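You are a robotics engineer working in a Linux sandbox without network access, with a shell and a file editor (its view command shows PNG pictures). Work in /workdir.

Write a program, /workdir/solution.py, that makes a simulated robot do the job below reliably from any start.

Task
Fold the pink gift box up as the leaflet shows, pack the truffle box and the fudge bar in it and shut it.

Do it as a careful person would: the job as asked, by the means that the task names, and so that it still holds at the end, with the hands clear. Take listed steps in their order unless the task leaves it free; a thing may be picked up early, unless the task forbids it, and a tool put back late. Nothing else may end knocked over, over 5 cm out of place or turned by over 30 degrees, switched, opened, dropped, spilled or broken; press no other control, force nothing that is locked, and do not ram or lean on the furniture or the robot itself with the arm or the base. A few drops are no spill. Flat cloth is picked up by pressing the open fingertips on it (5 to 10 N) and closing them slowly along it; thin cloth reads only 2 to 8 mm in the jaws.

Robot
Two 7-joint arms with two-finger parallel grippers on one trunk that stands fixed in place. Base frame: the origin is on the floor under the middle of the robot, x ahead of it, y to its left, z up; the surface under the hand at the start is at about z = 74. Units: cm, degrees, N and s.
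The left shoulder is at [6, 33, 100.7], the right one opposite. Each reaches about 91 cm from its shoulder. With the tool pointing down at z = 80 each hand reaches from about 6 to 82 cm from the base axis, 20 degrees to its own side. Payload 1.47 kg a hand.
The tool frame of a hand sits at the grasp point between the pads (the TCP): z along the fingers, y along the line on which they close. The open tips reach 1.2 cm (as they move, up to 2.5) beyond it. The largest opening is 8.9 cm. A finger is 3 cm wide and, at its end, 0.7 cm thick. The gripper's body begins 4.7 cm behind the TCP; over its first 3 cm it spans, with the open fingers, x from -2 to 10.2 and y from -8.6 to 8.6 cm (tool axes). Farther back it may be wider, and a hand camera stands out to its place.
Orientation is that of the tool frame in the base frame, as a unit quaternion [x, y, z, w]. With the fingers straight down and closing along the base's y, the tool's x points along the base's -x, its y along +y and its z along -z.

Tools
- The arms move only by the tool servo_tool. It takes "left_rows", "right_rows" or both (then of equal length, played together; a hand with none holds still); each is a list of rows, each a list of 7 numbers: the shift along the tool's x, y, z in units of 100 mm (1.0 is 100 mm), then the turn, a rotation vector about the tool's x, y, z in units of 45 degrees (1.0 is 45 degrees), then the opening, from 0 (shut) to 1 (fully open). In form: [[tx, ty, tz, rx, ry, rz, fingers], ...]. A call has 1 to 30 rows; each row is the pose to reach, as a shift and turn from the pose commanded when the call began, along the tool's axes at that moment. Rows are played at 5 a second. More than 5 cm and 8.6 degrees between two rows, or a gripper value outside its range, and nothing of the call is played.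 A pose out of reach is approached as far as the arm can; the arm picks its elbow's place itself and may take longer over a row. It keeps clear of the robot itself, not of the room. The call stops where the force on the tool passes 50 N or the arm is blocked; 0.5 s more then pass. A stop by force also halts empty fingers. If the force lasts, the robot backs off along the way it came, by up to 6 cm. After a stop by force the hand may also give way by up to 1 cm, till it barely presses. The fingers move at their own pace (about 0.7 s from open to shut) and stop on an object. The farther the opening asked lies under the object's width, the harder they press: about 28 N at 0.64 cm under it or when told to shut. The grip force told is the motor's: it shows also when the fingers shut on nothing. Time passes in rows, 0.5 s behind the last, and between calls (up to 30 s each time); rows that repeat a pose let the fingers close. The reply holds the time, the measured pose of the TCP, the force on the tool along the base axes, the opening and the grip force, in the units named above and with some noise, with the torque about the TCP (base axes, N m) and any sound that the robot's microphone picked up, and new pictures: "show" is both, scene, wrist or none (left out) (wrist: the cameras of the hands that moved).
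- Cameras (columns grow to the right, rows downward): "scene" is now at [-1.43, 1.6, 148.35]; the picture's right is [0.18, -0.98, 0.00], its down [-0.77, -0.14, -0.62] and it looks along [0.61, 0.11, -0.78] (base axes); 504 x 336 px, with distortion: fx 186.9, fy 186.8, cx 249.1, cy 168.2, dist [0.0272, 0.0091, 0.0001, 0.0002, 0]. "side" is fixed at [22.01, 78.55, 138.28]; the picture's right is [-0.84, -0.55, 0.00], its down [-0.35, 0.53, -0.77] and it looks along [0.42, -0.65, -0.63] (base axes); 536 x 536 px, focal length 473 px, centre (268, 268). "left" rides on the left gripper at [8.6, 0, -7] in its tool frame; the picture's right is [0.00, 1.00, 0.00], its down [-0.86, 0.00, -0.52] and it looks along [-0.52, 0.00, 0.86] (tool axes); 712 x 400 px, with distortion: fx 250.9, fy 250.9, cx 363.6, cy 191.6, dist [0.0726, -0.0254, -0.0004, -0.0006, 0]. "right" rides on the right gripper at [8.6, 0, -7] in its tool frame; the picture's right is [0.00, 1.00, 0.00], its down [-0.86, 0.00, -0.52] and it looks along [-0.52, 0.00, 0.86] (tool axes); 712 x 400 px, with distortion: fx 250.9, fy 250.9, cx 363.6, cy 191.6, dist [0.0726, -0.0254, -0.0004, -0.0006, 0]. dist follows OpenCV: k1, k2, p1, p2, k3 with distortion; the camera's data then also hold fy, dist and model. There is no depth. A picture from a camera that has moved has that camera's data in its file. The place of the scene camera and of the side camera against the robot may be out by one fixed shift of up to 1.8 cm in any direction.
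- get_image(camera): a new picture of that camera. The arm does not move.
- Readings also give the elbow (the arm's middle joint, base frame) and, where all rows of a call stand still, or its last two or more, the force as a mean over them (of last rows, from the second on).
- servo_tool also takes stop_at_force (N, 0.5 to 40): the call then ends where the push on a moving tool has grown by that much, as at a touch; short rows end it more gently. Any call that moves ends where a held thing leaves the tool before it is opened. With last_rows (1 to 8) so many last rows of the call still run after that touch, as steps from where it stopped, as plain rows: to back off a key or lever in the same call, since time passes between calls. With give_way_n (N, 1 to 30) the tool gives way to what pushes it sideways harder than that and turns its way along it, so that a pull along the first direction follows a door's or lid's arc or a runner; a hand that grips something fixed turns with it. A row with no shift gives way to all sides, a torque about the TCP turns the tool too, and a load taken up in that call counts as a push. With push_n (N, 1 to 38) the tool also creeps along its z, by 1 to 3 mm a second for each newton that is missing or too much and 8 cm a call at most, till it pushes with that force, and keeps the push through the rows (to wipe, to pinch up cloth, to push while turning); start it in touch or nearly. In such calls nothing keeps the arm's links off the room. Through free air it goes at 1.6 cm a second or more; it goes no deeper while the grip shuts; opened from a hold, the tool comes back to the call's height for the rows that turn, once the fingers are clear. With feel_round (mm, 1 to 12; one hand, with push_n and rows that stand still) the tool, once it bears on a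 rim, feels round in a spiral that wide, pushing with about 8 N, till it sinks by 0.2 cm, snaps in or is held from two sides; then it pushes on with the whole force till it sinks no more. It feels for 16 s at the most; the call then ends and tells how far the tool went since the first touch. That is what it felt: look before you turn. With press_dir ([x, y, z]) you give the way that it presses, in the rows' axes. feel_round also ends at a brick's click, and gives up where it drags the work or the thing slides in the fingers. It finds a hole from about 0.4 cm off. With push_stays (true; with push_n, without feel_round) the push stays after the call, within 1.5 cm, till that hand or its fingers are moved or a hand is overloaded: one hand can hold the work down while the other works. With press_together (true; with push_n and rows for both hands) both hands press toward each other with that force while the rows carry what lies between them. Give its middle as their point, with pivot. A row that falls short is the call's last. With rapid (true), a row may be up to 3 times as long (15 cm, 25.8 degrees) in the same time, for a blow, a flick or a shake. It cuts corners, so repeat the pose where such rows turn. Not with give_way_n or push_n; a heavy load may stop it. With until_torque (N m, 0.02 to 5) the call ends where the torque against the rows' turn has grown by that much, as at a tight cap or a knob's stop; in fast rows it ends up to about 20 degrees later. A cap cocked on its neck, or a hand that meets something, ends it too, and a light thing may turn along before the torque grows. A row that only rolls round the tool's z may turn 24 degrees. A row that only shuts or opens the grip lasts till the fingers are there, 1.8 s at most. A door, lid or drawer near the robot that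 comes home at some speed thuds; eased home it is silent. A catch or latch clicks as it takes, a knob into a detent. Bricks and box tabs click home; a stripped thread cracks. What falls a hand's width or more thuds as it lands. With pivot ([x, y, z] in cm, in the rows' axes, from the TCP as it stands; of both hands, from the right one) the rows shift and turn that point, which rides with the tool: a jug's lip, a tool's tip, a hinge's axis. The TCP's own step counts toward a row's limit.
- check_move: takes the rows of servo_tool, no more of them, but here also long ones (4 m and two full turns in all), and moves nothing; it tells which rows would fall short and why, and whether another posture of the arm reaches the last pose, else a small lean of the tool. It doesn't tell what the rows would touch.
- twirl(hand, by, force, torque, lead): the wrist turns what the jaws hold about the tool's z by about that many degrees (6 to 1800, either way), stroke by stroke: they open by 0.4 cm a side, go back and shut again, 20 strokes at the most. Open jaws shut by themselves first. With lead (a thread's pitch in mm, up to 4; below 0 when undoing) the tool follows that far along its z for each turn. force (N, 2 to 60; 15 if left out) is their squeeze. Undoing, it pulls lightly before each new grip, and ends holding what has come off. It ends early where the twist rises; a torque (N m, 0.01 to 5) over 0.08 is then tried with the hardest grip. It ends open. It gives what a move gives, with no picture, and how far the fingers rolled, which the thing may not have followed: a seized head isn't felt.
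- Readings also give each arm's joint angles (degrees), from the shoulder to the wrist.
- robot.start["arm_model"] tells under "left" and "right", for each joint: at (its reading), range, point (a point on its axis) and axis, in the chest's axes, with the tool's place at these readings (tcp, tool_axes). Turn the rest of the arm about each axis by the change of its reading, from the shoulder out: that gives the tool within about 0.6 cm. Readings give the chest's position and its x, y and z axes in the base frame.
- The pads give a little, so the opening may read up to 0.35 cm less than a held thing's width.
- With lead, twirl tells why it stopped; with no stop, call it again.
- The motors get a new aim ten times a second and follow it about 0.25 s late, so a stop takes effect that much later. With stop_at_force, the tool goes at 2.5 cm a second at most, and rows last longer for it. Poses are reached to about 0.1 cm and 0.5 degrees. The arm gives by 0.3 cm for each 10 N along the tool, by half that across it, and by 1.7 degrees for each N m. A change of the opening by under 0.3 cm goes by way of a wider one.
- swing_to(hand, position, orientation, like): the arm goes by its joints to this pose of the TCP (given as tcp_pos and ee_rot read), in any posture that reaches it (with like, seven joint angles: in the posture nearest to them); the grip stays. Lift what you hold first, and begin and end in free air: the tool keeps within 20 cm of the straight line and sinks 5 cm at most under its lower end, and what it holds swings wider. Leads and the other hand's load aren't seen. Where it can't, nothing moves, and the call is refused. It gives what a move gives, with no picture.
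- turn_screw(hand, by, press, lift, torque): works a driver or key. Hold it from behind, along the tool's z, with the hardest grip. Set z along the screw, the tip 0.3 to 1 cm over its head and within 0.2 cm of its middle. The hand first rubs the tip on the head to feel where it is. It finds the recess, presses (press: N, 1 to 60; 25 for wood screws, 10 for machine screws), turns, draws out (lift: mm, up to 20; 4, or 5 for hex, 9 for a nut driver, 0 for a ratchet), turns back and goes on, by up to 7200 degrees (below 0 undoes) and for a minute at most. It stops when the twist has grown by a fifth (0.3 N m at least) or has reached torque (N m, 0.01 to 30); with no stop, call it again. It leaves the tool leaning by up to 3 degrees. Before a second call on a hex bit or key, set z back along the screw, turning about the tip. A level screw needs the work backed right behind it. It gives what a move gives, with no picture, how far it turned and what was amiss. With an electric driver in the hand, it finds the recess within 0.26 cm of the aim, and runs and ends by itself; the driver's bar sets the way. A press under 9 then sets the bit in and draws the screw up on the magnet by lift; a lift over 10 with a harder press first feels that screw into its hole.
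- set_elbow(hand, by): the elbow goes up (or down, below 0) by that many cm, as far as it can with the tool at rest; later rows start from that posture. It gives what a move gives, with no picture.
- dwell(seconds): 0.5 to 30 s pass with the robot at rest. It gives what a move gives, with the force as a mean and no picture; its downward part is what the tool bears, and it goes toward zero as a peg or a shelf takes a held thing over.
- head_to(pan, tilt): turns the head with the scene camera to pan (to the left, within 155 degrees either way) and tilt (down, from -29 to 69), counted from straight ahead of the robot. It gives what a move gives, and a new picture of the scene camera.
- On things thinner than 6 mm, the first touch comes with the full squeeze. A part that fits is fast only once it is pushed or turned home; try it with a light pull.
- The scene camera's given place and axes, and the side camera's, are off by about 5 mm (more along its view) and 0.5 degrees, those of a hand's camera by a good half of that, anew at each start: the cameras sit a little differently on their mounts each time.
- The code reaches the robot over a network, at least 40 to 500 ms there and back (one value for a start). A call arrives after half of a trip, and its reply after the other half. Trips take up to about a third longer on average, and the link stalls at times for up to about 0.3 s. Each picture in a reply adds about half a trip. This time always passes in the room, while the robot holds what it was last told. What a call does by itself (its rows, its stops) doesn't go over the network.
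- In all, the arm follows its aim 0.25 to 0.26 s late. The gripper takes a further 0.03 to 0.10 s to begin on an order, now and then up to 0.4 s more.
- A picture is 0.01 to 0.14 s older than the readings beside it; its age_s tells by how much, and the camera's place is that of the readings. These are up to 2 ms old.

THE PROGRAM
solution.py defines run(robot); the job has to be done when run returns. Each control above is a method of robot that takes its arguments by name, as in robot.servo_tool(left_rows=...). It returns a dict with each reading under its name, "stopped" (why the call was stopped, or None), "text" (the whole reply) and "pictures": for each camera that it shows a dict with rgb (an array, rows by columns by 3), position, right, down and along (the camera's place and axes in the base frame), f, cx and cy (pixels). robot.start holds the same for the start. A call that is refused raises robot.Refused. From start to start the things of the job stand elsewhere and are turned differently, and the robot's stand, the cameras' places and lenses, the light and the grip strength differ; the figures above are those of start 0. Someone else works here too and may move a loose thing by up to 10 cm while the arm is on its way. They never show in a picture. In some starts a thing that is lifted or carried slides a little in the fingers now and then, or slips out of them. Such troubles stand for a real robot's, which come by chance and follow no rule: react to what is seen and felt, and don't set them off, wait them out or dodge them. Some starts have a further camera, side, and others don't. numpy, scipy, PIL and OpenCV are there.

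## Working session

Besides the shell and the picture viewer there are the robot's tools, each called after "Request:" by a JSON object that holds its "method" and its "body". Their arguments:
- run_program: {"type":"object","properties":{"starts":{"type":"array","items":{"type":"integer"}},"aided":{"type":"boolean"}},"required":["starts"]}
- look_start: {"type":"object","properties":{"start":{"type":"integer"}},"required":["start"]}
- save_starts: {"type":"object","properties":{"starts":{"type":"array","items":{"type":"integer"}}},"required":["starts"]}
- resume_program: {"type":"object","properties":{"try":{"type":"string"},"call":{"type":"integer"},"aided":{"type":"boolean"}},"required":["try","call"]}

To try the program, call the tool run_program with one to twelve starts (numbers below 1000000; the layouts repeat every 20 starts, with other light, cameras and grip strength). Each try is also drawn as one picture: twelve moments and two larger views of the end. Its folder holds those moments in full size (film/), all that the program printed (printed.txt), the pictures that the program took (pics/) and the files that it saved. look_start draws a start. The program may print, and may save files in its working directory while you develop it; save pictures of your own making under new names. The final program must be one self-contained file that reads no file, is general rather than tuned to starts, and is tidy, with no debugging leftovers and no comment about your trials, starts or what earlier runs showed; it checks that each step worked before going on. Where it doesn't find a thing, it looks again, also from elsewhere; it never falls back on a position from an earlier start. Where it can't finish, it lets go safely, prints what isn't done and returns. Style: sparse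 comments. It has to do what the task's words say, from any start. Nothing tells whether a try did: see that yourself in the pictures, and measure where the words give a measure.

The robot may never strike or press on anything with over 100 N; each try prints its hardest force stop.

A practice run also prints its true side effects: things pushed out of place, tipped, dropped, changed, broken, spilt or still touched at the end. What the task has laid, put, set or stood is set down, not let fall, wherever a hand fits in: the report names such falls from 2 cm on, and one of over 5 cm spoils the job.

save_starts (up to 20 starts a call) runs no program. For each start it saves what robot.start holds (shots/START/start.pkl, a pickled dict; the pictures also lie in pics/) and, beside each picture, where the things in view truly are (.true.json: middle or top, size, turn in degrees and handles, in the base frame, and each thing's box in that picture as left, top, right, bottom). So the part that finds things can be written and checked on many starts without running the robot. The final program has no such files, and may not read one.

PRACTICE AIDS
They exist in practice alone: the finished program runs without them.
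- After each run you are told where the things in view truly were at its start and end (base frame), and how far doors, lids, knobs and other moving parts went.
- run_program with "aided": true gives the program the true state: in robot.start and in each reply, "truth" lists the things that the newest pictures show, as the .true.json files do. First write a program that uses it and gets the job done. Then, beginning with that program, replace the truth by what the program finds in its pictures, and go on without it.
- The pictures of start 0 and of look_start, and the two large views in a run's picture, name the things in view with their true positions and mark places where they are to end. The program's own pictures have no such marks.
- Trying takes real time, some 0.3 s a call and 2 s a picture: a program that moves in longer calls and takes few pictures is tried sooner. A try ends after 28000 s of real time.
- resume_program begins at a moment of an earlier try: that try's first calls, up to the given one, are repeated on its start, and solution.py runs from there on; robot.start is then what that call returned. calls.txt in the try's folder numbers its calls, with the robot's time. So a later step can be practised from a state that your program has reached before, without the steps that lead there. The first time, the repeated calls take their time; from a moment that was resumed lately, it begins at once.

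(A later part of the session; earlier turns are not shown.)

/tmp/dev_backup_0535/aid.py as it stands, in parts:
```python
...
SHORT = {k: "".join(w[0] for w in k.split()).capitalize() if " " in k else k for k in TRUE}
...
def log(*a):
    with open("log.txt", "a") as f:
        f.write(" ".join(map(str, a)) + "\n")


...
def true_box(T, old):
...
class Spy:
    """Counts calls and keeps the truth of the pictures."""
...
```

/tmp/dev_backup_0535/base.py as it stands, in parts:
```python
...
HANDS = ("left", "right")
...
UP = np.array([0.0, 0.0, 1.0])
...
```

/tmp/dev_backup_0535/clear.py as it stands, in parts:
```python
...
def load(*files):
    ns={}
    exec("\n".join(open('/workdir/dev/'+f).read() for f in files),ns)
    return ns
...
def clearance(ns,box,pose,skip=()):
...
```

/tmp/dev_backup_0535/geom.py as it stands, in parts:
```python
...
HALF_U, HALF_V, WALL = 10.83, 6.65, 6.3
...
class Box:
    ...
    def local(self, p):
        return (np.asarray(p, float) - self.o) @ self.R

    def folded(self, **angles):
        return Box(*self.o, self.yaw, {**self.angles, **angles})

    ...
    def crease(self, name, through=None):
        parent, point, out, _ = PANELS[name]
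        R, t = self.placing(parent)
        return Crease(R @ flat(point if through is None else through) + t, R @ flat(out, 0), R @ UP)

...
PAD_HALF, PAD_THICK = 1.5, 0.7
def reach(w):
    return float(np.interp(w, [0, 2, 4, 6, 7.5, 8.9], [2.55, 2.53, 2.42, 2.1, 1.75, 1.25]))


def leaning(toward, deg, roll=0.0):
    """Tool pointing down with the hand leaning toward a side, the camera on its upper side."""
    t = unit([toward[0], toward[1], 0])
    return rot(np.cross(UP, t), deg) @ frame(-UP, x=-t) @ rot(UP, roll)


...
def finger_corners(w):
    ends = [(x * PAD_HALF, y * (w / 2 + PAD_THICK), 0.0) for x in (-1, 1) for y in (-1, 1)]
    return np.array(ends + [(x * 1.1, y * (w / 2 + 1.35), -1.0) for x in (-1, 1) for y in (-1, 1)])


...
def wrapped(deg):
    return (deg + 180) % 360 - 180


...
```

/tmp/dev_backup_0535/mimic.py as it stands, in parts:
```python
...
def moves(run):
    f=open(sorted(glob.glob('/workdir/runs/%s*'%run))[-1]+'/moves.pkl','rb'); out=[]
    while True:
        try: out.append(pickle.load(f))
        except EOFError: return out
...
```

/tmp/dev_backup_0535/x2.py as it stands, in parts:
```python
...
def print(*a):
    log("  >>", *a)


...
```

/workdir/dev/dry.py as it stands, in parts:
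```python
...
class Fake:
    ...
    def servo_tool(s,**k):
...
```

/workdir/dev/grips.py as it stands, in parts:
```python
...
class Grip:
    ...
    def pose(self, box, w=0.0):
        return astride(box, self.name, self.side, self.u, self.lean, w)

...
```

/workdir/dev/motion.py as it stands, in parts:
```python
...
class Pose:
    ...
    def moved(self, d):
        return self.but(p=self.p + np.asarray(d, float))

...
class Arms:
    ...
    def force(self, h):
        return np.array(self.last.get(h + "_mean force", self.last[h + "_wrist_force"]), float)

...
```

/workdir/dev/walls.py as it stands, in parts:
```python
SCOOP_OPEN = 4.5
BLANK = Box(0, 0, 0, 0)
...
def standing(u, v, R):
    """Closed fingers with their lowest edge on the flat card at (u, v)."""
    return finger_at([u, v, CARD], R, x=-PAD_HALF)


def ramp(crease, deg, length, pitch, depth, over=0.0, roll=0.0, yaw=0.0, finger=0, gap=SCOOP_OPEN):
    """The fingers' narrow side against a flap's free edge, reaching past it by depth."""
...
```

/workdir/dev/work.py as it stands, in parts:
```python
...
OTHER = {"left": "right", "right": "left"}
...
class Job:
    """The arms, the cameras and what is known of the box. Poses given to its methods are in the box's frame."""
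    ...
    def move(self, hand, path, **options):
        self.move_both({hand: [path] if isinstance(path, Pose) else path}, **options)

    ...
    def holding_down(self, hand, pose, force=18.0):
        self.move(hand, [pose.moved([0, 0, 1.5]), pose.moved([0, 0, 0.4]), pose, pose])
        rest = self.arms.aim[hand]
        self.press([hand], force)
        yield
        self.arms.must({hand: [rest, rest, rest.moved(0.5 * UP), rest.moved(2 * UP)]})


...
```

```bash
cd /workdir/dev; cat > t23.py <<'E'
from mimic import *
import re
ns=load('base.py','kin.py','motion.py','geom.py'); globals().update(ns)
np.set_printoptions(precision=2,suppress=True,linewidth=200)
def P(r,h): return Pose(r[h+'_tcp_pos'],Rot.from_quat(r[h+'_ee_rot']).as_matrix(),r[h+'_gripper_width'])
def row(a,x): return Pose(a.p+a.R@np.array(x[:3])*10,a.R@Rot.from_rotvec(np.radians(45)*np.array(x[3:6])).as_matrix(),x[6]*8.9)
for d in sorted(glob.glob('/workdir/runs/0[4-9]*'))[int(sys.argv[1]) if len(sys.argv)>1 else 0:]:
    if not os.path.exists(d+'/moves.pkl') or not os.path.exists(d+'/sees.pkl'): continue
    run=os.path.basename(d); f=open(d+'/moves.pkl','rb'); M=[]
    while True:
        try: M.append(pickle.load(f))
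        except EOFError: break
    S=pickle.load(open(d+'/sees.pkl','rb'))
    for i,(n,name,k,r) in enumerate(M):
        for h in HANDS:
            rows=k.get(h+'_rows')
            if not rows or len(rows)<20 or i==0: continue
            w=rows[0][6]*8.9
            if not (abs(w-4.5)<.02 or abs(w-6)<.02): continue
            if abs(np.linalg.norm(rows[0][:3])-0.1)>0.035: continue
            pre=[s for s in S if s['call']<=n]; post=[s for s in S if s['call']>n]
            if not pre or not post: continue
            t=pre[-1]['true']; b=Box(*t[0],t[1]); a=P(M[i-1][3],h)
            # second estimate: from the end of the following call
            q=row(a,rows[4]); end=row(a,rows[-1]); off=P(r,h).p-end.p
            c=b.local(q.p+(finger_corners(w)[:4]+[0,0,reach(w)])@q.R.T); j=c[:,2].argmin()
            key='front' if w<5 else h+' outer'
            over=c[:,1].max()+13.25 if w<5 else None
            print(run,n,key,'low z %.2f (+end off %.2f)'%(c[j,2],off[2]),'u %.2f v %.2f'%tuple(c[j,:2]),'F',r[OTHER[h]+'_wrist_force'] if 0 else np.round(r.get({'left':'right','right':'left'}[h]+'_mean force',r[{'left':'right','right':'left'}[h]+'_wrist_force']),0),'-> %.0f'%post[0]['true'][2][key], 'moved',np.round(b.local(Box(*post[0]['true'][0],0).o)[:2],1))
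E
python3 t23.py; grep -n "WALL\b.*=\|CARD.*=\|HALF_V.*=" geom.py | head
```

```text
049_start3 48 front low z 0.19 (+end off 0.15) u 2.91 v -12.31 F [-1.  3. 18.] -> 34 moved [0.  0.3]
049_start3 58 front low z 2.62 (+end off 1.38) u 3.19 v -11.76 F [ 2. -0. 17.] -> 82 moved [0.  0.5]
049_start3 77 front low z 0.87 (+end off -0.13) u -2.57 v 31.47 F [ 1.  1. 18.] -> 82 moved [ 0. -0.]
049_start3 105 front low z 0.29 (+end off -0.03) u -3.30 v 31.37 F [-2. -1. 19.] -> 82 moved [0. 0.]
049_start3 185 left outer low z 0.07 (+end off 0.13) u -23.79 v -3.83 F [ 0. -1.  0.] -> 44 moved [0. 0.]
049_start3 203 right outer low z 0.12 (+end off 0.08) u 23.71 v 3.64 F [-0.  1.  4.] -> 44 moved [ 0. -0.]
049_start9 49 front low z 0.23 (+end off -0.12) u 3.00 v -12.39 F [ 0.  3. 17.] -> 0 moved [-0.1  0.3]
049_start9 76 front low z 0.05 (+end off 0.12) u 2.76 v -12.50 F [-3.  3. 21.] -> 33 moved [0.1 0.2]
049_start9 84 front low z 2.59 (+end off 1.48) u -2.99 v -11.73 F [-0.  0. 19.] -> 81 moved [0. 0.]
049_start9 113 front low z -0.39 (+end off -0.21) u -3.62 v 31.18 F [-1. -2. 17.] -> 81 moved [-0.  -0.3]
052_start13 30 front low z -0.07 (+end off 0.08) u 2.96 v -12.45 F [-0.  3. 15.] -> 32 moved [-0.2  0.6]
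052_start13 39 front low z 2.65 (+end off 1.39) u 3.36 v -11.62 F [ 2.  2. 14.] -> 81 moved [0.1 0.3]
052_start13 146 left outer low z 0.24 (+end off -0.27) u -23.82 v -3.63 F [-0. -1.  0.] -> 46 moved [-0.   0.1]
052_start13 163 right outer low z 0.03 (+end off -0.20) u 23.40 v 4.05 F [-0.  2.  0.] -> 46 moved [-0.  0.]
052_start9 46 front low z 0.14 (+end off -0.01) u 3.02 v -12.50 F [ 0.  3. 16.] -> 0 moved [-0.   0.4]
052_start9 75 front low z 0.11 (+end off -0.00) u 2.99 v -12.60 F [ 1.  3. 18.] -> 0 moved [-0.1  0.3]
4:CARD = 0.3
5:HALF_U, HALF_V, WALL = 10.83, 6.65, 6.3
```

```bash
cd /workdir/dev; cat > x5.py <<'E'


def scoop2(crease, length, clear, over, grow, lift=1.1, gap=SCOOP_OPEN):
    def deg(height):
        return np.degrees(np.arcsin(height / length))

    roll = np.degrees(np.arcsin(lift / (gap + 2 * PAD_THICK)))
    path = [ramp(crease, 0, length, -1.5, -clear, o, -1.5, 4, 1, gap) for o in (-1.0, -0.3, 0, over / 2, over)]
    path += [ramp(crease, deg(s * lift), length, -1.5, -clear, over + 0.6 * s * grow, s * (roll + 1.5) - 1.5, 4, 1, gap) for s in (0.35, 0.7, 1)]
    path += [ramp(crease, deg(lift), length, 0, -clear, over + 0.8 * grow, roll, 0, 1, gap)]
    path += [ramp(crease, deg(lift), length, 0, lift - clear, over + grow, roll, -4, -1, gap)]
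    return path


def run(robot):
    job = Job(Spy(robot))
    job.box = Box(50, 23, 74, 0)

    def truth():
        job.robot.get_image(camera="right"), job.robot.get_image(camera="left")
        return true_box(job.robot.T, job.box)

    job.box = truth().folded(front=0)
    trials = [(c, 0.5, g, n) for g in (0, 0.4) for n in (8, 10) for c in (0.15, 0.04, -0.1, -0.25)]
    for k in range(0, len(trials), 4):
        job.box = truth().folded(front=0)
        hold = standing(0, 0.5, leaning(job.box.R[1], 40))
        with job.holding_down("left", hold):
            for clear, over, grow, n in trials[k:k + 4]:
                job.box = truth().folded(front=0)
                path = scoop2(BLANK.crease("front"), WALL, clear, over, grow)[:n]
                job.move("right", [path[0].moved(UP)] * 2)
                z0 = job.box.local(job.arms.pose("right").p)[2] - path[0].p[2] - 1
                job.move("right", path + path[-1:] * 2)
                f, off = job.arms.force("right") @ job.box.R, job.box.local(job.arms.pose("right").p) - path[-1].p
                b = truth()
                log(clear, over, grow, n, "z0 %.2f" % z0, "front %.1f" % b["front"], "moved", job.box.local(b.o)[:2], "%.1f" % wrapped(b.yaw - job.box.yaw), "Fr", f, "off", off, "Fl", job.arms.force("left") @ job.box.R)
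                job.move("right", [path[-1].moved([0, -2, 0.5]), path[0].moved([0, -1, 1])])
E
./mk 99 x5.py
```

```text
(no output)
```

Request:
{"method": "resume_program", "body": {"try": "052_start9", "call": 38, "aided": true}}

```text
start 9: the program ran to its end; ended at 218 s after 145 calls; force stops 0; side effects: none; picture: runs/053_start9/film.png
truly, at the start (base frame, cm): pink gift box middle [56.9, 33.1, 74.1], turned -53.0 degrees; truffle box middle [55.3, -14.2, 76.1], turned 3.0 degrees; pink gift box inside top [57.3, 33.3, 74.3], turned -53.0 degrees; fudge bar middle [54.1, -3.3, 76.1], turned 10.0 degrees; marble slab middle [54.7, -8.8, 74.6], turned 6.0 degrees; pink gift box front wall middle [49.2, 27.2, 74.1], turned to 0.0 degrees (shut 90.0, open 0.0); pink gift box left front ear middle [41.1, 38.0, 74.1], turned to -0.0 degrees (shut 90.0, open 0.0); pink gift box left outer wall middle [48.5, 44.2, 74.1], turned to 0.0 degrees (shut 90.0, open 0.0); pink gift box right front ear middle [57.4, 16.5, 74.1], turned to -0.0 degrees (shut 90.0, open 0.0); pink gift box left wall top middle [46.4, 47.0, 74.1], turned to 0.0 degrees (shut 90.0, open 0.0); pink gift box left inner wall middle [44.3, 49.7, 74.1], turned to 0.0 degrees (shut 90.0, open 0.0); pink gift box right outer wall middle [65.4, 21.9, 74.1], turned to 0.0 degrees (shut 90.0, open 0.0)
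truly, at the end (base frame, cm): pink gift box middle [51.1, 24.3, 74.2], turned 2.0 degrees; truffle box middle [55.3, -14.2, 76.1], turned 3.0 degrees; pink gift box inside top [51.1, 24.7, 74.3], turned 2.0 degrees; fudge bar middle [54.1, -3.3, 76.1], turned 10.0 degrees; pink gift box front wall middle [51.4, 14.5, 74.2], turned to 0.3 degrees (shut 90.0, open 0.0); pink gift box back wall middle [50.7, 34.1, 74.2], turned to 0.0 degrees (shut 90.0, open 0.0); pink gift box right outer wall middle [65.1, 24.8, 74.2], turned to 0.0 degrees (shut 90.0, open 0.0); pink gift box left outer wall middle [37.1, 23.8, 74.2], turned to 0.1 degrees (shut 90.0, open 0.0); pink gift box right front ear middle [64.9, 15.1, 74.2], turned to 0.2 degrees (shut 90.0, open 0.0); pink gift box left front ear middle [37.9, 14.1, 74.2], turned to 0.1 degrees (shut 90.0, open 0.0); marble slab middle [54.7, -8.8, 74.6], turned 6.0 degrees; pink gift box right back ear middle [64.2, 34.4, 74.2], turned to 0.2 degrees (shut 90.0, open 0.0); pink gift box left back ear middle [37.3, 33.5, 74.2], turned to 0.2 degrees (shut 90.0, open 0.0); pink gift box right wall top middle [68.6, 24.9, 74.2], turned to -0.0 degrees (shut 90.0, open 0.0); pink gift box left wall top middle [33.6, 23.7, 74.2], turned to 0.4 degrees (shut 90.0, open 0.0); pink gift box lid middle [50.4, 43.7, 74.2], turned to -0.0 degrees (shut 90.0, open 0.0)
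truly, parts that move: pink gift box front wall turns from 90 (shut) to 0 (open) degrees: 0 at the start, 0 to 7.7 on the way, 0.3 at the end; pink gift box left front ear turns from 90 (shut) to 0 (open) degrees: -0 at the start, -0 to 0.2 on the way, 0.1 at the end; pink gift box left outer wall turns from 90 (shut) to 0 (open) degrees: 0 at the start, -0.1 to 0.2 on the way, 0.1 at the end; pink gift box right front ear turns from 90 (shut) to 0 (open) degrees: -0 at the start, -0 to 0.2 on the way, 0.2 at the end; pink gift box left wall top turns from 90 (shut) to 0 (open) degrees: 0 at the start, 0 to 0.5 on the way, 0.4 at the end; pink gift box left inner wall turns from 90 (shut) to 0 (open) degrees: 0 at the start, 0 to 0 on the way, -0 at the end; pink gift box right outer wall turns from 90 (shut) to 0 (open) degrees: 0 at the start, 0 to 0.1 on the way, 0 at the end; pink gift box left back ear turns from 90 (shut) to 0 (open) degrees: 0 at the start, 0 to 0.2 on the way, 0.2 at the end
```

```bash
cd /workdir/dev; ./lg 1 190
```

```text
== 053_start9/
0.15 0.5 0 8 z0 0.06 front 0.0 moved [-0.    0.11] 0.3 Fr [ 0.98 -2.6   0.52] off [ 0.03 -0.03 -0.05] Fl [ 1.   -0.16 16.22]
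0.04 0.5 0 8 z0 0.07 front 0.2 moved [0.   0.06] 0.2 Fr [ 0.26 -2.52  2.36] off [ 0.04 -0.07  0.01] Fl [ 0.28  0.66 16.17]
-0.1 0.5 0 8 z0 -0.05 front 6.4 moved [0.   0.01] 0.0 Fr [-0.74 -7.83  5.65] off [ 0.13 -0.41  0.1 ] Fl [ 0.55  0.69 16.57]
-0.25 0.5 0 8 z0 -0.03 front 5.3 moved [-0.  0.] -0.0 Fr [-1.19 -8.02  6.72] off [ 0.05 -0.4   0.21] Fl [ 0.6   1.25 15.97]
0.15 0.5 0 10 z0 0.01 front 0.0 moved [0.   0.11] 0.1 Fr [-1.38 -7.36  1.29] off [ 0.15 -0.39 -0.09] Fl [ 0.48  0.74 16.09]
0.04 0.5 0 10 z0 -0.03 front 6.9 moved [0. 0.] 0.0 Fr [-1.61 -7.36  3.23] off [ 0.04 -0.43 -0.  ] Fl [ 0.54  0.93 16.02]
-0.1 0.5 0 10 z0 0.10 front 0.2 moved [0.   0.06] -0.0 Fr [-2.17 -8.17  4.94] off [-0.04 -0.42  0.12] Fl [ 1.29  1.67 15.25]
-0.25 0.5 0 10 z0 0.03 front 5.8 moved [-0.01  0.  ] 0.0 Fr [-2.28 -7.44  5.71] off [ 0.03 -0.45  0.13] Fl [ 1.29  1.65 15.51]
0.15 0.5 0.4 8 z0 0.05 front 6.3 moved [-0.01  0.14] 0.4 Fr [ 1.52 -4.67  1.34] off [ 0.13 -0.45 -0.05] Fl [ 0.26  0.72 15.67]
0.04 0.5 0.4 8 z0 -0.02 front 7.1 moved [0.   0.18] 0.5 Fr [-2.39 -8.06  4.61] off [ 0.19 -0.45  0.01] Fl [ 1.34  1.48 15.8 ]
-0.1 0.5 0.4 8 z0 -0.04 front 7.7 moved [-0.01  0.03] 0.2 Fr [-0.96 -8.91  5.63] off [ 0.15 -0.63  0.17] Fl [-0.31  1.41 16.65]
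-0.25 0.5 0.4 8 z0 0.07 front 7.1 moved [0.   0.01] 0.1 Fr [ -2.55 -10.8    9.59] off [ 0.24 -0.62  0.3 ] Fl [-0.03  2.03 16.3 ]
0.15 0.5 0.4 10 z0 -0.03 front 6.9 moved [0.02 0.14] 0.2 Fr [ -1.25 -10.31   3.83] off [ 0.21 -0.69 -0.04] Fl [ 0.18  0.95 18.08]
0.04 0.5 0.4 10 z0 0.02 front 7.5 moved [0.01 0.04] 0.3 Fr [ -3.11 -11.16   5.83] off [ 0.29 -0.76  0.05] Fl [-0.21  1.33 18.48]
-0.1 0.5 0.4 10 z0 -0.08 front 7.1 moved [0.03 0.1 ] 0.0 Fr [ -2.99 -11.85   6.49] off [ 0.2  -0.72  0.13] Fl [-0.12  2.23 18.04]
-0.25 0.5 0.4 10 z0 0.01 front 6.2 moved [0.01 0.02] 0.2 Fr [ -4.06 -12.95   8.9 ] off [-0.   -0.76  0.16] Fl [ 0.34  2.8  18.16]
```

```bash
cd /workdir/dev; sed -n '64,91p' ../runs/052_start13/trace.txt | cut -c1-210 | sed -E "s/servo play<//; s/, '[-0-9 ]*'//g"; python3 - <<'E'
import pickle
S=pickle.load(open('/workdir/runs/052_start13/sees.pkl','rb'))
for s in S:
    if 60<s['call']<95: print(s['call'],s['true'][0].round(1),round(s['true'][1],1),{k:round(v) for k,v in s['true'][2].items() if abs(v)>1})
E
ls ../runs/052_start13/pics | sed -n '40,70p' | tr '\n' ' '
```

```text
64 132.1 take<break_back<raise_back [('l', 0, 8.86, [0.16, 0.14, 0.06]), ('r', 8, 0.28, [0.28, 0.05, -0.01])]
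65 134.3 set<take<break_back<raise_back [('l', 0, 8.86, [-0.01, -0.5, 0.35]), ('r', 6, 0.28, [-0.11, -0.01, -0.16])]
66 136.3 hover<break_back<raise_back [('l', 5, 0.0, [-1.0, -0.3, -0.7]), ('r', 0, 0.28, [-1.1, -0.4, -0.2])]
67 138.2 holding_down<__enter__<break_back<raise_ [('l', 5, 0.0, [0.1, -1.0, 0.0]), ('r', 0, 0.28, [-0.1, 0.2, 0.0])]
68 140.1 press<holding_down<__enter__<break_back< [('l', 5, 0.0, [3.46, -1.97, 8.4]), ('r', 0, 0.28, [-0.18, 0.11, 0.03])]
69 142.0 press<holding_down<__enter__<break_back< [('l', 5, 0.0, [2.21, -0.59, 13.98]), ('r', 0, 0.28, [-0.11, 0.3, 0.1])]
70 147.5 break_back<raise_back [('l', 0, 0.0, [0.9, -1.8, 15.6]), ('r', 23, 0.32, [1.9, -0.1, -0.5])]
71 149.3 holding_down<__exit__<break_back<raise_b [('l', 4, 0.0, [-0.2, 0.0, 0.3]), ('r', 0, 0.28, [0.0, -0.2, -0.2])]
72 151.6 break_back<raise_back [('l', 7, 4.48, [-0.2, -1.0, -0.3]), ('r', 0, 0.28, [0.4, 0.6, -1.1])]
73 155.6 break_back<raise_back [('l', 0, 4.48, [-0.2, -0.3, 0.9]), ('r', 13, 4.48, [-0.4, 0.0, 0.3])]
74 158.4 hover<break_back<raise_back [('l', 0, 4.48, [0.1, -0.2, 0.0]), ('r', 10, 0.02, [0.0, 0.0, -0.2])]
75 160.5 holding_down<__enter__<raise_back [('l', 0, 4.48, [-0.3, -0.4, 0.2]), ('r', 6, 0.02, [-0.7, -0.1, 0.5])]
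76 162.4 press<holding_down<__enter__<raise_back [('l', 0, 4.48, [0.1, 0.08, -0.05]), ('r', 5, 0.02, [0.69, 1.47, 2.45])]
77 164.2 press<holding_down<__enter__<raise_back [('l', 0, 4.48, [-0.22, -0.05, 0.17]), ('r', 5, 0.02, [1.0, 0.89, 8.52])]
78 166.1 press<holding_down<__enter__<raise_back [('l', 0, 4.48, [0.11, -0.07, 0.07]), ('r', 5, 0.02, [1.95, 3.48, 9.51])]
79 168.0 press<holding_down<__enter__<raise_back [('l', 0, 4.48, [0.04, -0.09, 0.06]), ('r', 5, 0.02, [2.8, 3.56, 10.88])]
80 168.0 get_i view<see<see<raise_back [('l', 0, 0, None), ('r', 0, 0, None)]
81 168.0 get_i view<see<see<raise_back [('l', 0, 0, None), ('r', 0, 0, None)]
82 177.7 raise_back [('l', 30, 4.51, [-0.1, 1.8, 0.4]), ('r', 0, 0.02, [-0.3, 0.2, 13.5])]
83 179.4 raise_back [('l', 4, 4.51, [0.25, 4.21, 2.43]), ('r', 0, 0.02, [0.04, -0.05, 12.49])]
84 182.4 raise_back [('l', 10, 4.47, [-0.3, 0.2, 0.3]), ('r', 0, 0.02, [-0.2, -0.3, 13.0])]
85 184.1 holding_down<__exit__<raise_back [('l', 0, 4.47, [0.4, -0.3, 1.2]), ('r', 4, 0.02, [0.3, 0.4, 0.2])]
86 186.2 park<park_both<raise_back [('l', 6, 8.85, [0.0, 0.1, -0.3]), ('r', 0, 0.02, [-0.3, -0.1, 0.7])]
87 189.5 park<park_both<raise_back [('l', 0, 8.85, [-0.5, 0.3, 0.0]), ('r', 11, 8.89, [0.3, -1.0, -0.3])]
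88 191.6 swing swing<swing<park<park_both<raise_back [('l', 0, 8.85, [0.3, 0.2, 0.1]), ('r', 0, 8.89, [-0.1, 0.4, 0.3])]
89 193.0 swing<park<park_both<raise_back [('l', 0, 8.85, [-0.12, -0.25, -0.19]), ('r', 2, 8.89, [0.36, 0.06, -0.09])]
90 193.0 get_i view<see<see<raise_back [('l', 0, 0, None), ('r', 0, 0, None)]
91 193.0 get_i view<see<see<raise_back [('l', 0, 0, None), ('r', 0, 0, None)]
63 [50.2 12.  74. ] -0.1 {'front': 81, 'left front ear': -30, 'right front ear': -30}
81 [47.  12.2 74. ] -11.0 {'front': 79, 'back': 17, 'left front ear': -25, 'right front ear': -28}
91 [47.  11.4 74. ] -13.1 {'front': 79, 'back': 68, 'lid': 3, 'left front ear': -25, 'left back ear': -1, 'left wing': -1, 'right front ear': -25, 'right back ear': -1}
94 [47.  11.4 74. ] -13.0 {'front': 79, 'back': 68, 'lid': 3, 'left front ear': -25, 'left wing': -1, 'right front ear': -25, 'right back ear': -1}
060_left.png 061_right.json 061_right.png 073_left.json 073_left.png 074_right.json 074_right.png 079_left.json 079_left.png 080_right.json 080_right.png 102_left.json 102_left.png 103_right.json 103_right.png 114_left.json 114_left.png 115_right.json 115_right.png 117_left.json 117_left.png 119_right.json 119_right.png 127_left.json 127_left.png 128_right.json 128_right.png 130_left.json 130_left.png 131_right.json 131_right.png 
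```

```bash
cd /workdir/dev; cat clear.py | head -50; cat > t24.py <<'E'
from mimic import *
from clear import clearance
ns=load('base.py','kin.py','motion.py','geom.py'); globals().update(ns)
np.set_printoptions(precision=1,suppress=True,linewidth=200)
def P(r,h): return Pose(r[h+'_tcp_pos'],Rot.from_quat(r[h+'_ee_rot']).as_matrix(),r[h+'_gripper_width'])
def row(a,x): return Pose(a.p+a.R@np.array(x[:3])*10,a.R@Rot.from_rotvec(np.radians(45)*np.array(x[3:6])).as_matrix(),x[6]*8.9)
def show(run,calls,**ang):
    d=glob.glob('/workdir/runs/'+run)[0]; M=moves(run); S=pickle.load(open(d+'/sees.pkl','rb'))
    for i,(n,name,k,r) in enumerate(M):
        if n not in calls: continue
        t=[s for s in S if s['call']<=n][-1]['true']; b=Box(*t[0],t[1],{**t[2],**ang})
        for h in HANDS:
            for j,x in enumerate(k.get(h+'_rows') or []):
                q=row(P(M[i-1][3],h),x); c=clearance(ns,b,Pose(b.local(q.p),b.R.T@q.R,q.w)); m=min(c,key=c.get)
                print(n,h[0],j,b.local(q.p),'w%.1f'%q.w,m,'%.1f'%c[m])
if __name__=='__main__': show(sys.argv[1],eval(sys.argv[2]),**eval(sys.argv[3] if len(sys.argv)>3 else '{}'))
E
python3 t24.py 052_start13 "[73,74,75]" "dict(back=17)"
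```

```text
"""offline: hand vs panels clearance, and IK along paths"""
import pickle,sys
def load(*files):
    ns={}
    exec("\n".join(open('/workdir/dev/'+f).read() for f in files),ns)
    return ns
import numpy as np, cv2
def boxpts(x,y,z,step=0.45):
    ax=[np.linspace(a,b,max(2,int(abs(b-a)/step)+2)) for a,b in (x,y,z)]
    g=np.stack(np.meshgrid(*ax,indexing='ij'),-1)
    m=np.zeros(g.shape[:3],bool); m[[0,-1]]=True; m[:,[0,-1]]=True; m[:,:,[0,-1]]=True
    return g[m]
def hand_parts(w):
    r=float(np.interp(w,[0,2,4,6,7.5,8.9],[2.55,2.53,2.42,2.1,1.75,1.25]))
    P={}
    Y=np.interp(w,[0,4.5,8.9],[5.2,7.3,8.7]); Z=np.interp(w,[0,4.5,8.9],[-3.8,-5.2,-7])
    for s,n in ((1,'+'),(-1,'-')):
        P['pad'+n]=np.r_[boxpts((-1.55,1.55),(w/2,w/2+.7),(r-4.2,r)),boxpts((-1.1,1.1),(w/2+.7,w/2+1.35),(r-4.2,r-1))]*[1,s,1]
        line=[(w/2+1.35,r-4.2),(w/2+2.0,r-5.2),(Y,Z),(Y,Z-1.2),(5.2,-8.5)]; inner=[(w/2+.2,r-4.2),(max(w/2-2,.3),-4.7)]
        L=np.concatenate([np.linspace(a,b,7) for l in (line,inner) for a,b in zip(l,l[1:])])
        P['link'+n]=np.array([(x,s*y,z) for x in (-1.4,0,1.4) for y,z in L])
    P['body']=np.r_[boxpts((-2.6,2.6),(-5.2,5.2),(-9,-4.7),.9),boxpts((-3.6,3.6),(-5.2,5.2),(-15.5,-9),1.2),boxpts((-5.8,-3.4),(-2,2),(-12.2,-8.3),1)]
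    P['cam']=np.r_[boxpts((7.4,11),(-1.4,1.4),(-10,-6.7),.8),np.linspace((3.7,0,-12),(8,0,-9.5),6)]
    a=np.linspace(0,6.28,16)
    P['wrist']=np.array([(rr*np.cos(t),rr*np.sin(t),z) for z,rr in ((-16,4),(-19,4),(-22,5),(-26,5.5),(-30,5.5)) for t in a])
    return P
def poly_dist(pts,poly):
    poly=np.array(poly,float); a=poly; b=np.roll(poly,-1,0); d=b-a
    t=np.clip(((pts[:,None]-a)*d).sum(-1)/(d*d).sum(-1),0,1)
    dist=np.linalg.norm(pts[:,None]-a-t[...,None]*d,axis=-1).min(1)
    y=pts[:,1:2]; cross=((a[:,1]>y)!=(b[:,1]>y))&(pts[:,0:1]<a[:,0]+(y-a[:,1])*d[:,0]/np.where(d[:,1]==0,1e-9,d[:,1]))
    return np.where(cross.sum(1)%2==1,-dist,dist)
def clearance(ns,box,pose,skip=()):
    out={}
    for part,P in hand_parts(pose.w).items():
        W=pose.p+P@pose.R.T
        out[part,'table']=W[:,2].min()
        for name,(_,_,_,shape) in ns['PANELS'].items():
            if name in skip: continue
            R,t=box.placing(name); q=(W-t)@R
            dz=np.abs(q[:,2]-.15)-.15
            near=dz<2
            if not near.any(): continue
            d=poly_dist(q[near,:2],shape)
            out[part,name]=np.hypot(np.maximum(d,0),np.maximum(dz[near],0)).min()
    return out
def report(ns,items,limit=0.8,skip=()):
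    """items: (tag, box, pose)"""
    for tag,box,pose in items:
        c=clearance(ns,box,pose,skip)
73 r 0 [-4.9 -4.9 12.1] w0.0 ('pad+', 'front') 4.0
73 r 1 [-4.9 -5.4 11.1] w0.0 ('pad+', 'front') 2.2
73 r 2 [-4.9 -5.8 10.1] w0.0 ('pad+', 'front') 1.2
73 r 3 [-4.9 -6.2  9.1] w0.0 ('pad+', 'front') 0.6
73 r 4 [-4.9 -6.5  8.1] w0.0 ('pad+', 'front') 0.0
73 r 5 [-4.9 -6.6  7.1] w0.0 ('pad+', 'front') 0.0
73 r 6 [-4.9 -6.8  6. ] w0.0 ('pad+', 'front') 0.0
73 r 7 [-4.9 -6.8  6. ] w0.0 ('pad+', 'front') 0.0
73 r 8 [-4.9 -6.8  6. ] w4.5 ('pad+', 'front') 1.2
73 r 9 [-4.9 -6.8  6. ] w4.5 ('pad+', 'front') 1.2
73 r 10 [-4.9 -6.8  6. ] w4.5 ('pad+', 'front') 1.2
73 r 11 [-4.9 -7.2  9.5] w4.5 ('pad+', 'front') 1.7
73 r 12 [-4.9 -7.7 13. ] w4.5 ('pad+', 'front') 4.4
74 r 0 [-6.7 -7.4 13.2] w4.0 ('pad+', 'front') 4.1
74 r 1 [-8.6 -6.8 13.2] w3.5 ('pad+', 'front') 3.9
74 r 2 [-10.5  -6.2  13.2] w3.0 ('pad+', 'front') 3.8
74 r 3 [-12.4  -5.6  13.2] w2.5 ('pad+', 'front') 3.9
74 r 4 [-14.3  -5.1  13.2] w2.0 ('pad+', 'front') 4.9
74 r 5 [-16.3  -4.5  13.3] w1.5 ('pad+', 'front') 7.6
74 r 6 [-18.2  -3.9  13.3] w1.0 ('link+', 'left front ear') 10.2
74 r 7 [-20.1  -3.3  13.3] w0.5 ('pad+', 'table') 10.3
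74 r 8 [-22.   -2.7  13.3] w0.0 ('pad+', 'table') 10.4
74 r 9 [-22.   -2.7  13.3] w0.0 ('pad+', 'table') 10.4
75 r 0 [-21.5  -1.6  10.2] w0.0 ('pad-', 'table') 7.3
75 r 1 [-21.2  -0.5   7.4] w0.0 ('pad-', 'table') 4.5
75 r 2 [-20.9   0.6   4.7] w0.0 ('pad-', 'left inner') 1.3
75 r 3 [-20.9   0.6   3.6] w0.0 ('pad-', 'left inner') 0.2
75 r 4 [-20.9   0.6   3.2] w0.0 ('pad+', 'left inner') 0.0
75 r 5 [-20.9   0.6   3.2] w0.0 ('pad+', 'left inner') 0.0
```

```bash
cd /workdir/dev; cat > x6.py <<'E'


def replay(robot, run, first, last, chunk=8, cameras=("scene",)):
    spy, f, box = Spy(robot, first), open(glob.glob("/workdir/runs/" + run)[0] + "/moves.pkl", "rb"), Box(0, 0, 74, 0)
    while True:
        n, name, k, _ = pickle.load(f)
        if n > last:
            return
        if n <= first:
            continue
        if name != "servo_tool":
            getattr(spy, name)(**k)
            continue
        rows = {a: [(np.array(r[:3]), Rot.from_rotvec(np.radians(45) * np.array(r[3:6])), r[6]) for r in v] for a, v in k.items() if a.endswith("_rows")}
        count = len(next(iter(rows.values())))
        for i in range(0, count, chunk):
            part = {}
            for a, v in rows.items():
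                p0, R0 = v[i - 1][:2] if i else (np.zeros(3), Rot.identity())
                part[a] = [[*map(float, R0.inv().apply(p - p0)), *map(float, np.degrees((R0.inv() * R).as_rotvec()) / 45), w] for p, R, w in v[i:i + chunk]]
            r = spy.servo_tool(**{**k, **part})
            for c in cameras:
                spy.get_image(camera=c)
            box = true_box(spy.T, box)
            log(n, i, spy.calls, np.round(box.o[:2], 1), "%.1f" % box.yaw, "tilt", spy.T.get("pink gift box", {}).get("tilt"), {SHORT[a]: round(b) for a, b in box.angles.items() if abs(b) > 1.5},
                "L", np.round(r["left_wrist_force"]), "R", np.round(r["right_wrist_force"]), "%.2f" % r["right_gripper_width"])
E
cat > x7.py <<'E'


def run(robot):
    replay(robot, "052_start13", 63, 79, 6, ("scene", "left"))
E
./mk 99 "x6.py x7.py"
```

```text
(no output)
```

Request:
{"method": "resume_program", "body": {"try": "052_start13", "call": 63, "aided": true}}

```text
start 13: the program ran to its end; ended at 203 s after 72 calls; force stops 0; side effects: gift left front ear is still touched; picture: runs/054_start13/film.png
truly, at the start (base frame, cm): pink gift box middle [44.9, 22.1, 74.1], turned -9.0 degrees; truffle box middle [49.7, -10.6, 76.1], turned 126.0 degrees; pink gift box inside top [45.0, 22.5, 74.3], turned -9.0 degrees; fudge bar middle [41.2, -17.6, 76.1], turned 132.0 degrees; marble slab middle [45.5, -14.1, 74.6], turned 129.0 degrees; pink gift box left back ear middle [33.0, 33.6, 74.1], turned to 0.0 degrees (shut 90.0, open 0.0); pink gift box left outer wall middle [31.1, 24.2, 74.1], turned to 0.0 degrees (shut 90.0, open 0.0); pink gift box front wall middle [43.5, 12.4, 74.1], turned to 0.0 degrees (shut 90.0, open 0.0); pink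 gift box left wall top middle [27.6, 24.7, 74.1], turned to 0.0 degrees (shut 90.0, open 0.0); pink gift box back wall middle [46.4, 31.8, 74.1], turned to -0.0 degrees (shut 90.0, open 0.0); pink gift box right front ear middle [56.8, 10.5, 74.1], turned to -0.0 degrees (shut 90.0, open 0.0); pink gift box left inner wall middle [24.2, 25.2, 74.1], turned to 0.0 degrees (shut 90.0, open 0.0); pink gift box left lid wing middle [35.9, 43.3, 74.1], turned to 0.0 degrees (shut 90.0, open 0.0); pink gift box left front ear middle [30.2, 14.5, 74.1], turned to -0.0 degrees (shut 90.0, open 0.0); pink gift box lid middle [47.8, 41.3, 74.1], turned to 0.0 degrees (shut 90.0, open 0.0); pink gift box right back ear middle [59.7, 29.6, 74.1], turned to 0.0 degrees (shut 90.0, open 0.0)
truly, at the end (base frame, cm): pink gift box middle [40.1, 23.6, 74.5], turned 4.0 degrees; truffle box middle [49.7, -10.6, 76.1], turned 126.0 degrees; pink gift box inside top [40.1, 24.0, 74.6], turned 4.0 degrees; fudge bar middle [41.2, -17.6, 76.1], turned 132.0 degrees; pink gift box left front ear middle [29.2, 13.1, 76.9], turned to -69.1 degrees (shut 90.0, open 0.0); pink gift box left outer wall middle [26.2, 22.5, 74.2], turned to 1.7 degrees (shut 90.0, open 0.0); pink gift box right lid wing middle [50.6, 43.4, 78.9], turned to 0.1 degrees (shut 90.0, open 0.0); pink gift box left wall top middle [22.7, 22.3, 74.2], turned to 0.1 degrees (shut 90.0, open 0.0); pink gift box front wall middle [40.5, 16.7, 77.6], turned to 85.2 degrees (shut 90.0, open 0.0); pink gift box tuck flap middle [37.8, 51.1, 81.3], turned to 0.0 degrees (shut 90.0, open 0.0); pink gift box lid middle [38.6, 42.3, 78.5], turned to -1.2 degrees (shut 90.0, open 0.0); pink gift box left inner wall middle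 [19.3, 22.0, 74.2], turned to -0.1 degrees (shut 90.0, open 0.0); pink gift box right back ear middle [52.8, 34.1, 75.8], turned to 0.0 degrees (shut 90.0, open 0.0); pink gift box back wall middle [39.4, 33.2, 75.5], turned to 19.1 degrees (shut 90.0, open 0.0); pink gift box left back ear middle [25.9, 32.1, 75.1], turned to 0.4 degrees (shut 90.0, open 0.0); pink gift box left lid wing middle [26.5, 41.6, 78.2], turned to 0.2 degrees (shut 90.0, open 0.0)
truly, parts that move: pink gift box left back ear turns from 90 (shut) to 0 (open) degrees: 0 at the start, 0 to 0.4 on the way, 0.4 at the end; pink gift box left outer wall turns from 90 (shut) to 0 (open) degrees: 0 at the start, 0 to 1.7 on the way, 1.7 at the end; pink gift box front wall turns from 90 (shut) to 0 (open) degrees: 0 at the start, 0 to 155.5 on the way, 85.2 at the end; pink gift box left wall top turns from 90 (shut) to 0 (open) degrees: 0 at the start, 0 to 0.1 on the way, 0.1 at the end; pink gift box back wall turns from 90 (shut) to 0 (open) degrees: -0 at the start, -0 to 54.6 on the way, 19.1 at the end; pink gift box right front ear turns from 90 (shut) to 0 (open) degrees: -0 at the start, -57.5 to -0 on the way, -29.9 at the end; pink gift box left inner wall turns from 90 (shut) to 0 (open) degrees: 0 at the start, -0.1 to 0.1 on the way, -0.1 at the end; pink gift box left lid wing turns from 90 (shut) to 0 (open) degrees: 0 at the start, 0 to 0.2 on the way, 0.2 at the end
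```

```bash
cd /workdir/dev; ./lg 1 190
```

```text
== 054_start13/
64 0 66 [50.1 12. ] 0.3 tilt 0 {'front': 79, 'Lfe': -29, 'Rfe': -30} L [ 0. -1.  0.] R [ 0. -0.  1.] 0.28
64 6 69 [50.1 12. ] 0.3 tilt 0 {'front': 79, 'Lfe': -29, 'Rfe': -30} L [ 0. -1.  0.] R [-0. -1.  0.] 0.28
65 0 72 [50.3 11.9] 0.0 tilt 0 {'front': 87, 'Lfe': -29, 'Rfe': -30} L [-0. -0. -1.] R [-0.  0.  0.] 0.28
66 0 75 [50.3 11.9] 0.2 tilt 0 {'front': 88, 'Lfe': -28, 'Rfe': -30} L [-0.  0.  0.] R [0. 0. 0.] 0.28
67 0 78 [50.3 11.9] 0.2 tilt 0 {'front': 88, 'Lfe': -28} L [-0. -0. -0.] R [-1.  1.  1.] 0.28
68 0 81 [50.3 11.9] 0.2 tilt 0 {'front': 88, 'Lfe': -28} L [ 1. -1.  8.] R [ 0.  1. -1.] 0.28
69 0 84 [50.3 11.9] 0.2 tilt 0 {'front': 88, 'Lfe': -28} L [ 1. -0. 13.] R [ 0.  0. -1.] 0.28
70 0 87 [50.2 12.3] 0.0 tilt 20 {'front': 71, 'back': 20, 'Lfe': -28} L [-2.  0. 16.] R [ 0. -2. -2.] 0.33
70 6 90 [50.2 13.6] 0.2 tilt 43 {'front': 52, 'back': 42, 'Lfe': -28} L [-0.  0. 16.] R [-2. -0. -2.] 0.33
70 12 93 [50.3 14.6] 0.4 tilt 55 {'front': 41, 'back': 55, 'Lfe': -28} L [-0. -1. 15.] R [-0.  1. -6.] 0.33
70 18 96 [50.3 12.6] 0.6 tilt 29 {'front': 63, 'back': 29, 'Lfe': -28} L [-0. -1. 16.] R [ 2. -2.  0.] 0.25
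71 0 99 [50.3 12.8] 0.7 tilt 29 {'front': 63, 'back': 28, 'Lfe': -28} L [-0. -0. -1.] R [ 0. -0. -0.] 0.25
72 0 102 [50.3 13. ] 0.8 tilt 29 {'front': 64, 'back': 28, 'Lfe': -28, 'Rfe': -30} L [ 0. -0. -0.] R [-0. -0. -1.] 0.25
72 6 105 [50.3 13. ] 0.9 tilt 28 {'front': 64, 'back': 28, 'Lfe': -28, 'Rfe': -30} L [0. 0. 1.] R [ 0. -0.  0.] 0.25
73 0 108 [50.2 12.2] 0.9 tilt 5 {'front': 84, 'back': 21, 'Lfe': -28, 'Rfe': -30} L [ 0.  0. -0.] R [0. 0. 0.] 0.25
73 6 111 [50.3 12.5] 1.0 tilt 19 {'front': 79, 'back': 21, 'Lfe': -28, 'Rfe': -30} L [-0.  1.  0.] R [ 0.  1. -0.] 4.48
73 12 114 [50.3 12.2] 1.1 tilt 21 {'front': 76, 'back': 21, 'Lfe': -28, 'Rfe': -30} L [ 0. -1.  0.] R [ 0. -1. -0.] 4.48
74 0 117 [47.6 12.9] -9.0 tilt 21 {'front': 75, 'back': 21, 'Lfe': -28, 'Rfe': -30} L [-0.  0.  1.] R [ 0.  0. -0.] 1.55
74 6 120 [40.8 17.1] -3.8 tilt 19 {'front': 75, 'back': 21, 'Lfe': -58, 'Rfe': -30} L [-0. -1.  1.] R [-0. -1.  1.] 0.61
75 0 123 [40.2 23.8] 4.8 tilt 2 {'front': 85, 'back': 19, 'Lo': 2, 'Lfe': -69} L [1. 1. 1.] R [ 0. -0.  4.] 0.29
76 0 126 [40.1 23.6] 4.5 tilt 2 {'front': 85, 'back': 19, 'Lo': 2, 'Lfe': -69} L [-0.  0.  0.] R [2. 3. 7.] 0.27
77 0 129 [40.1 23.7] 4.6 tilt 2 {'front': 85, 'back': 19, 'Lo': 2, 'Lfe': -69} L [-1.  0.  0.] R [ 3.  3. 12.] 0.27
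78 0 132 [40.1 23.6] 4.5 tilt 2 {'front': 85, 'back': 19, 'Lo': 2, 'Lfe': -69} L [ 0. -0.  0.] R [ 2.  4. 14.] 0.27
79 0 135 [40.1 23.6] 4.5 tilt 2 {'front': 85, 'back': 19, 'Lo': 2, 'Lfe': -69} L [-1. -0.  0.] R [ 2.  2. 16.] 0.27
```

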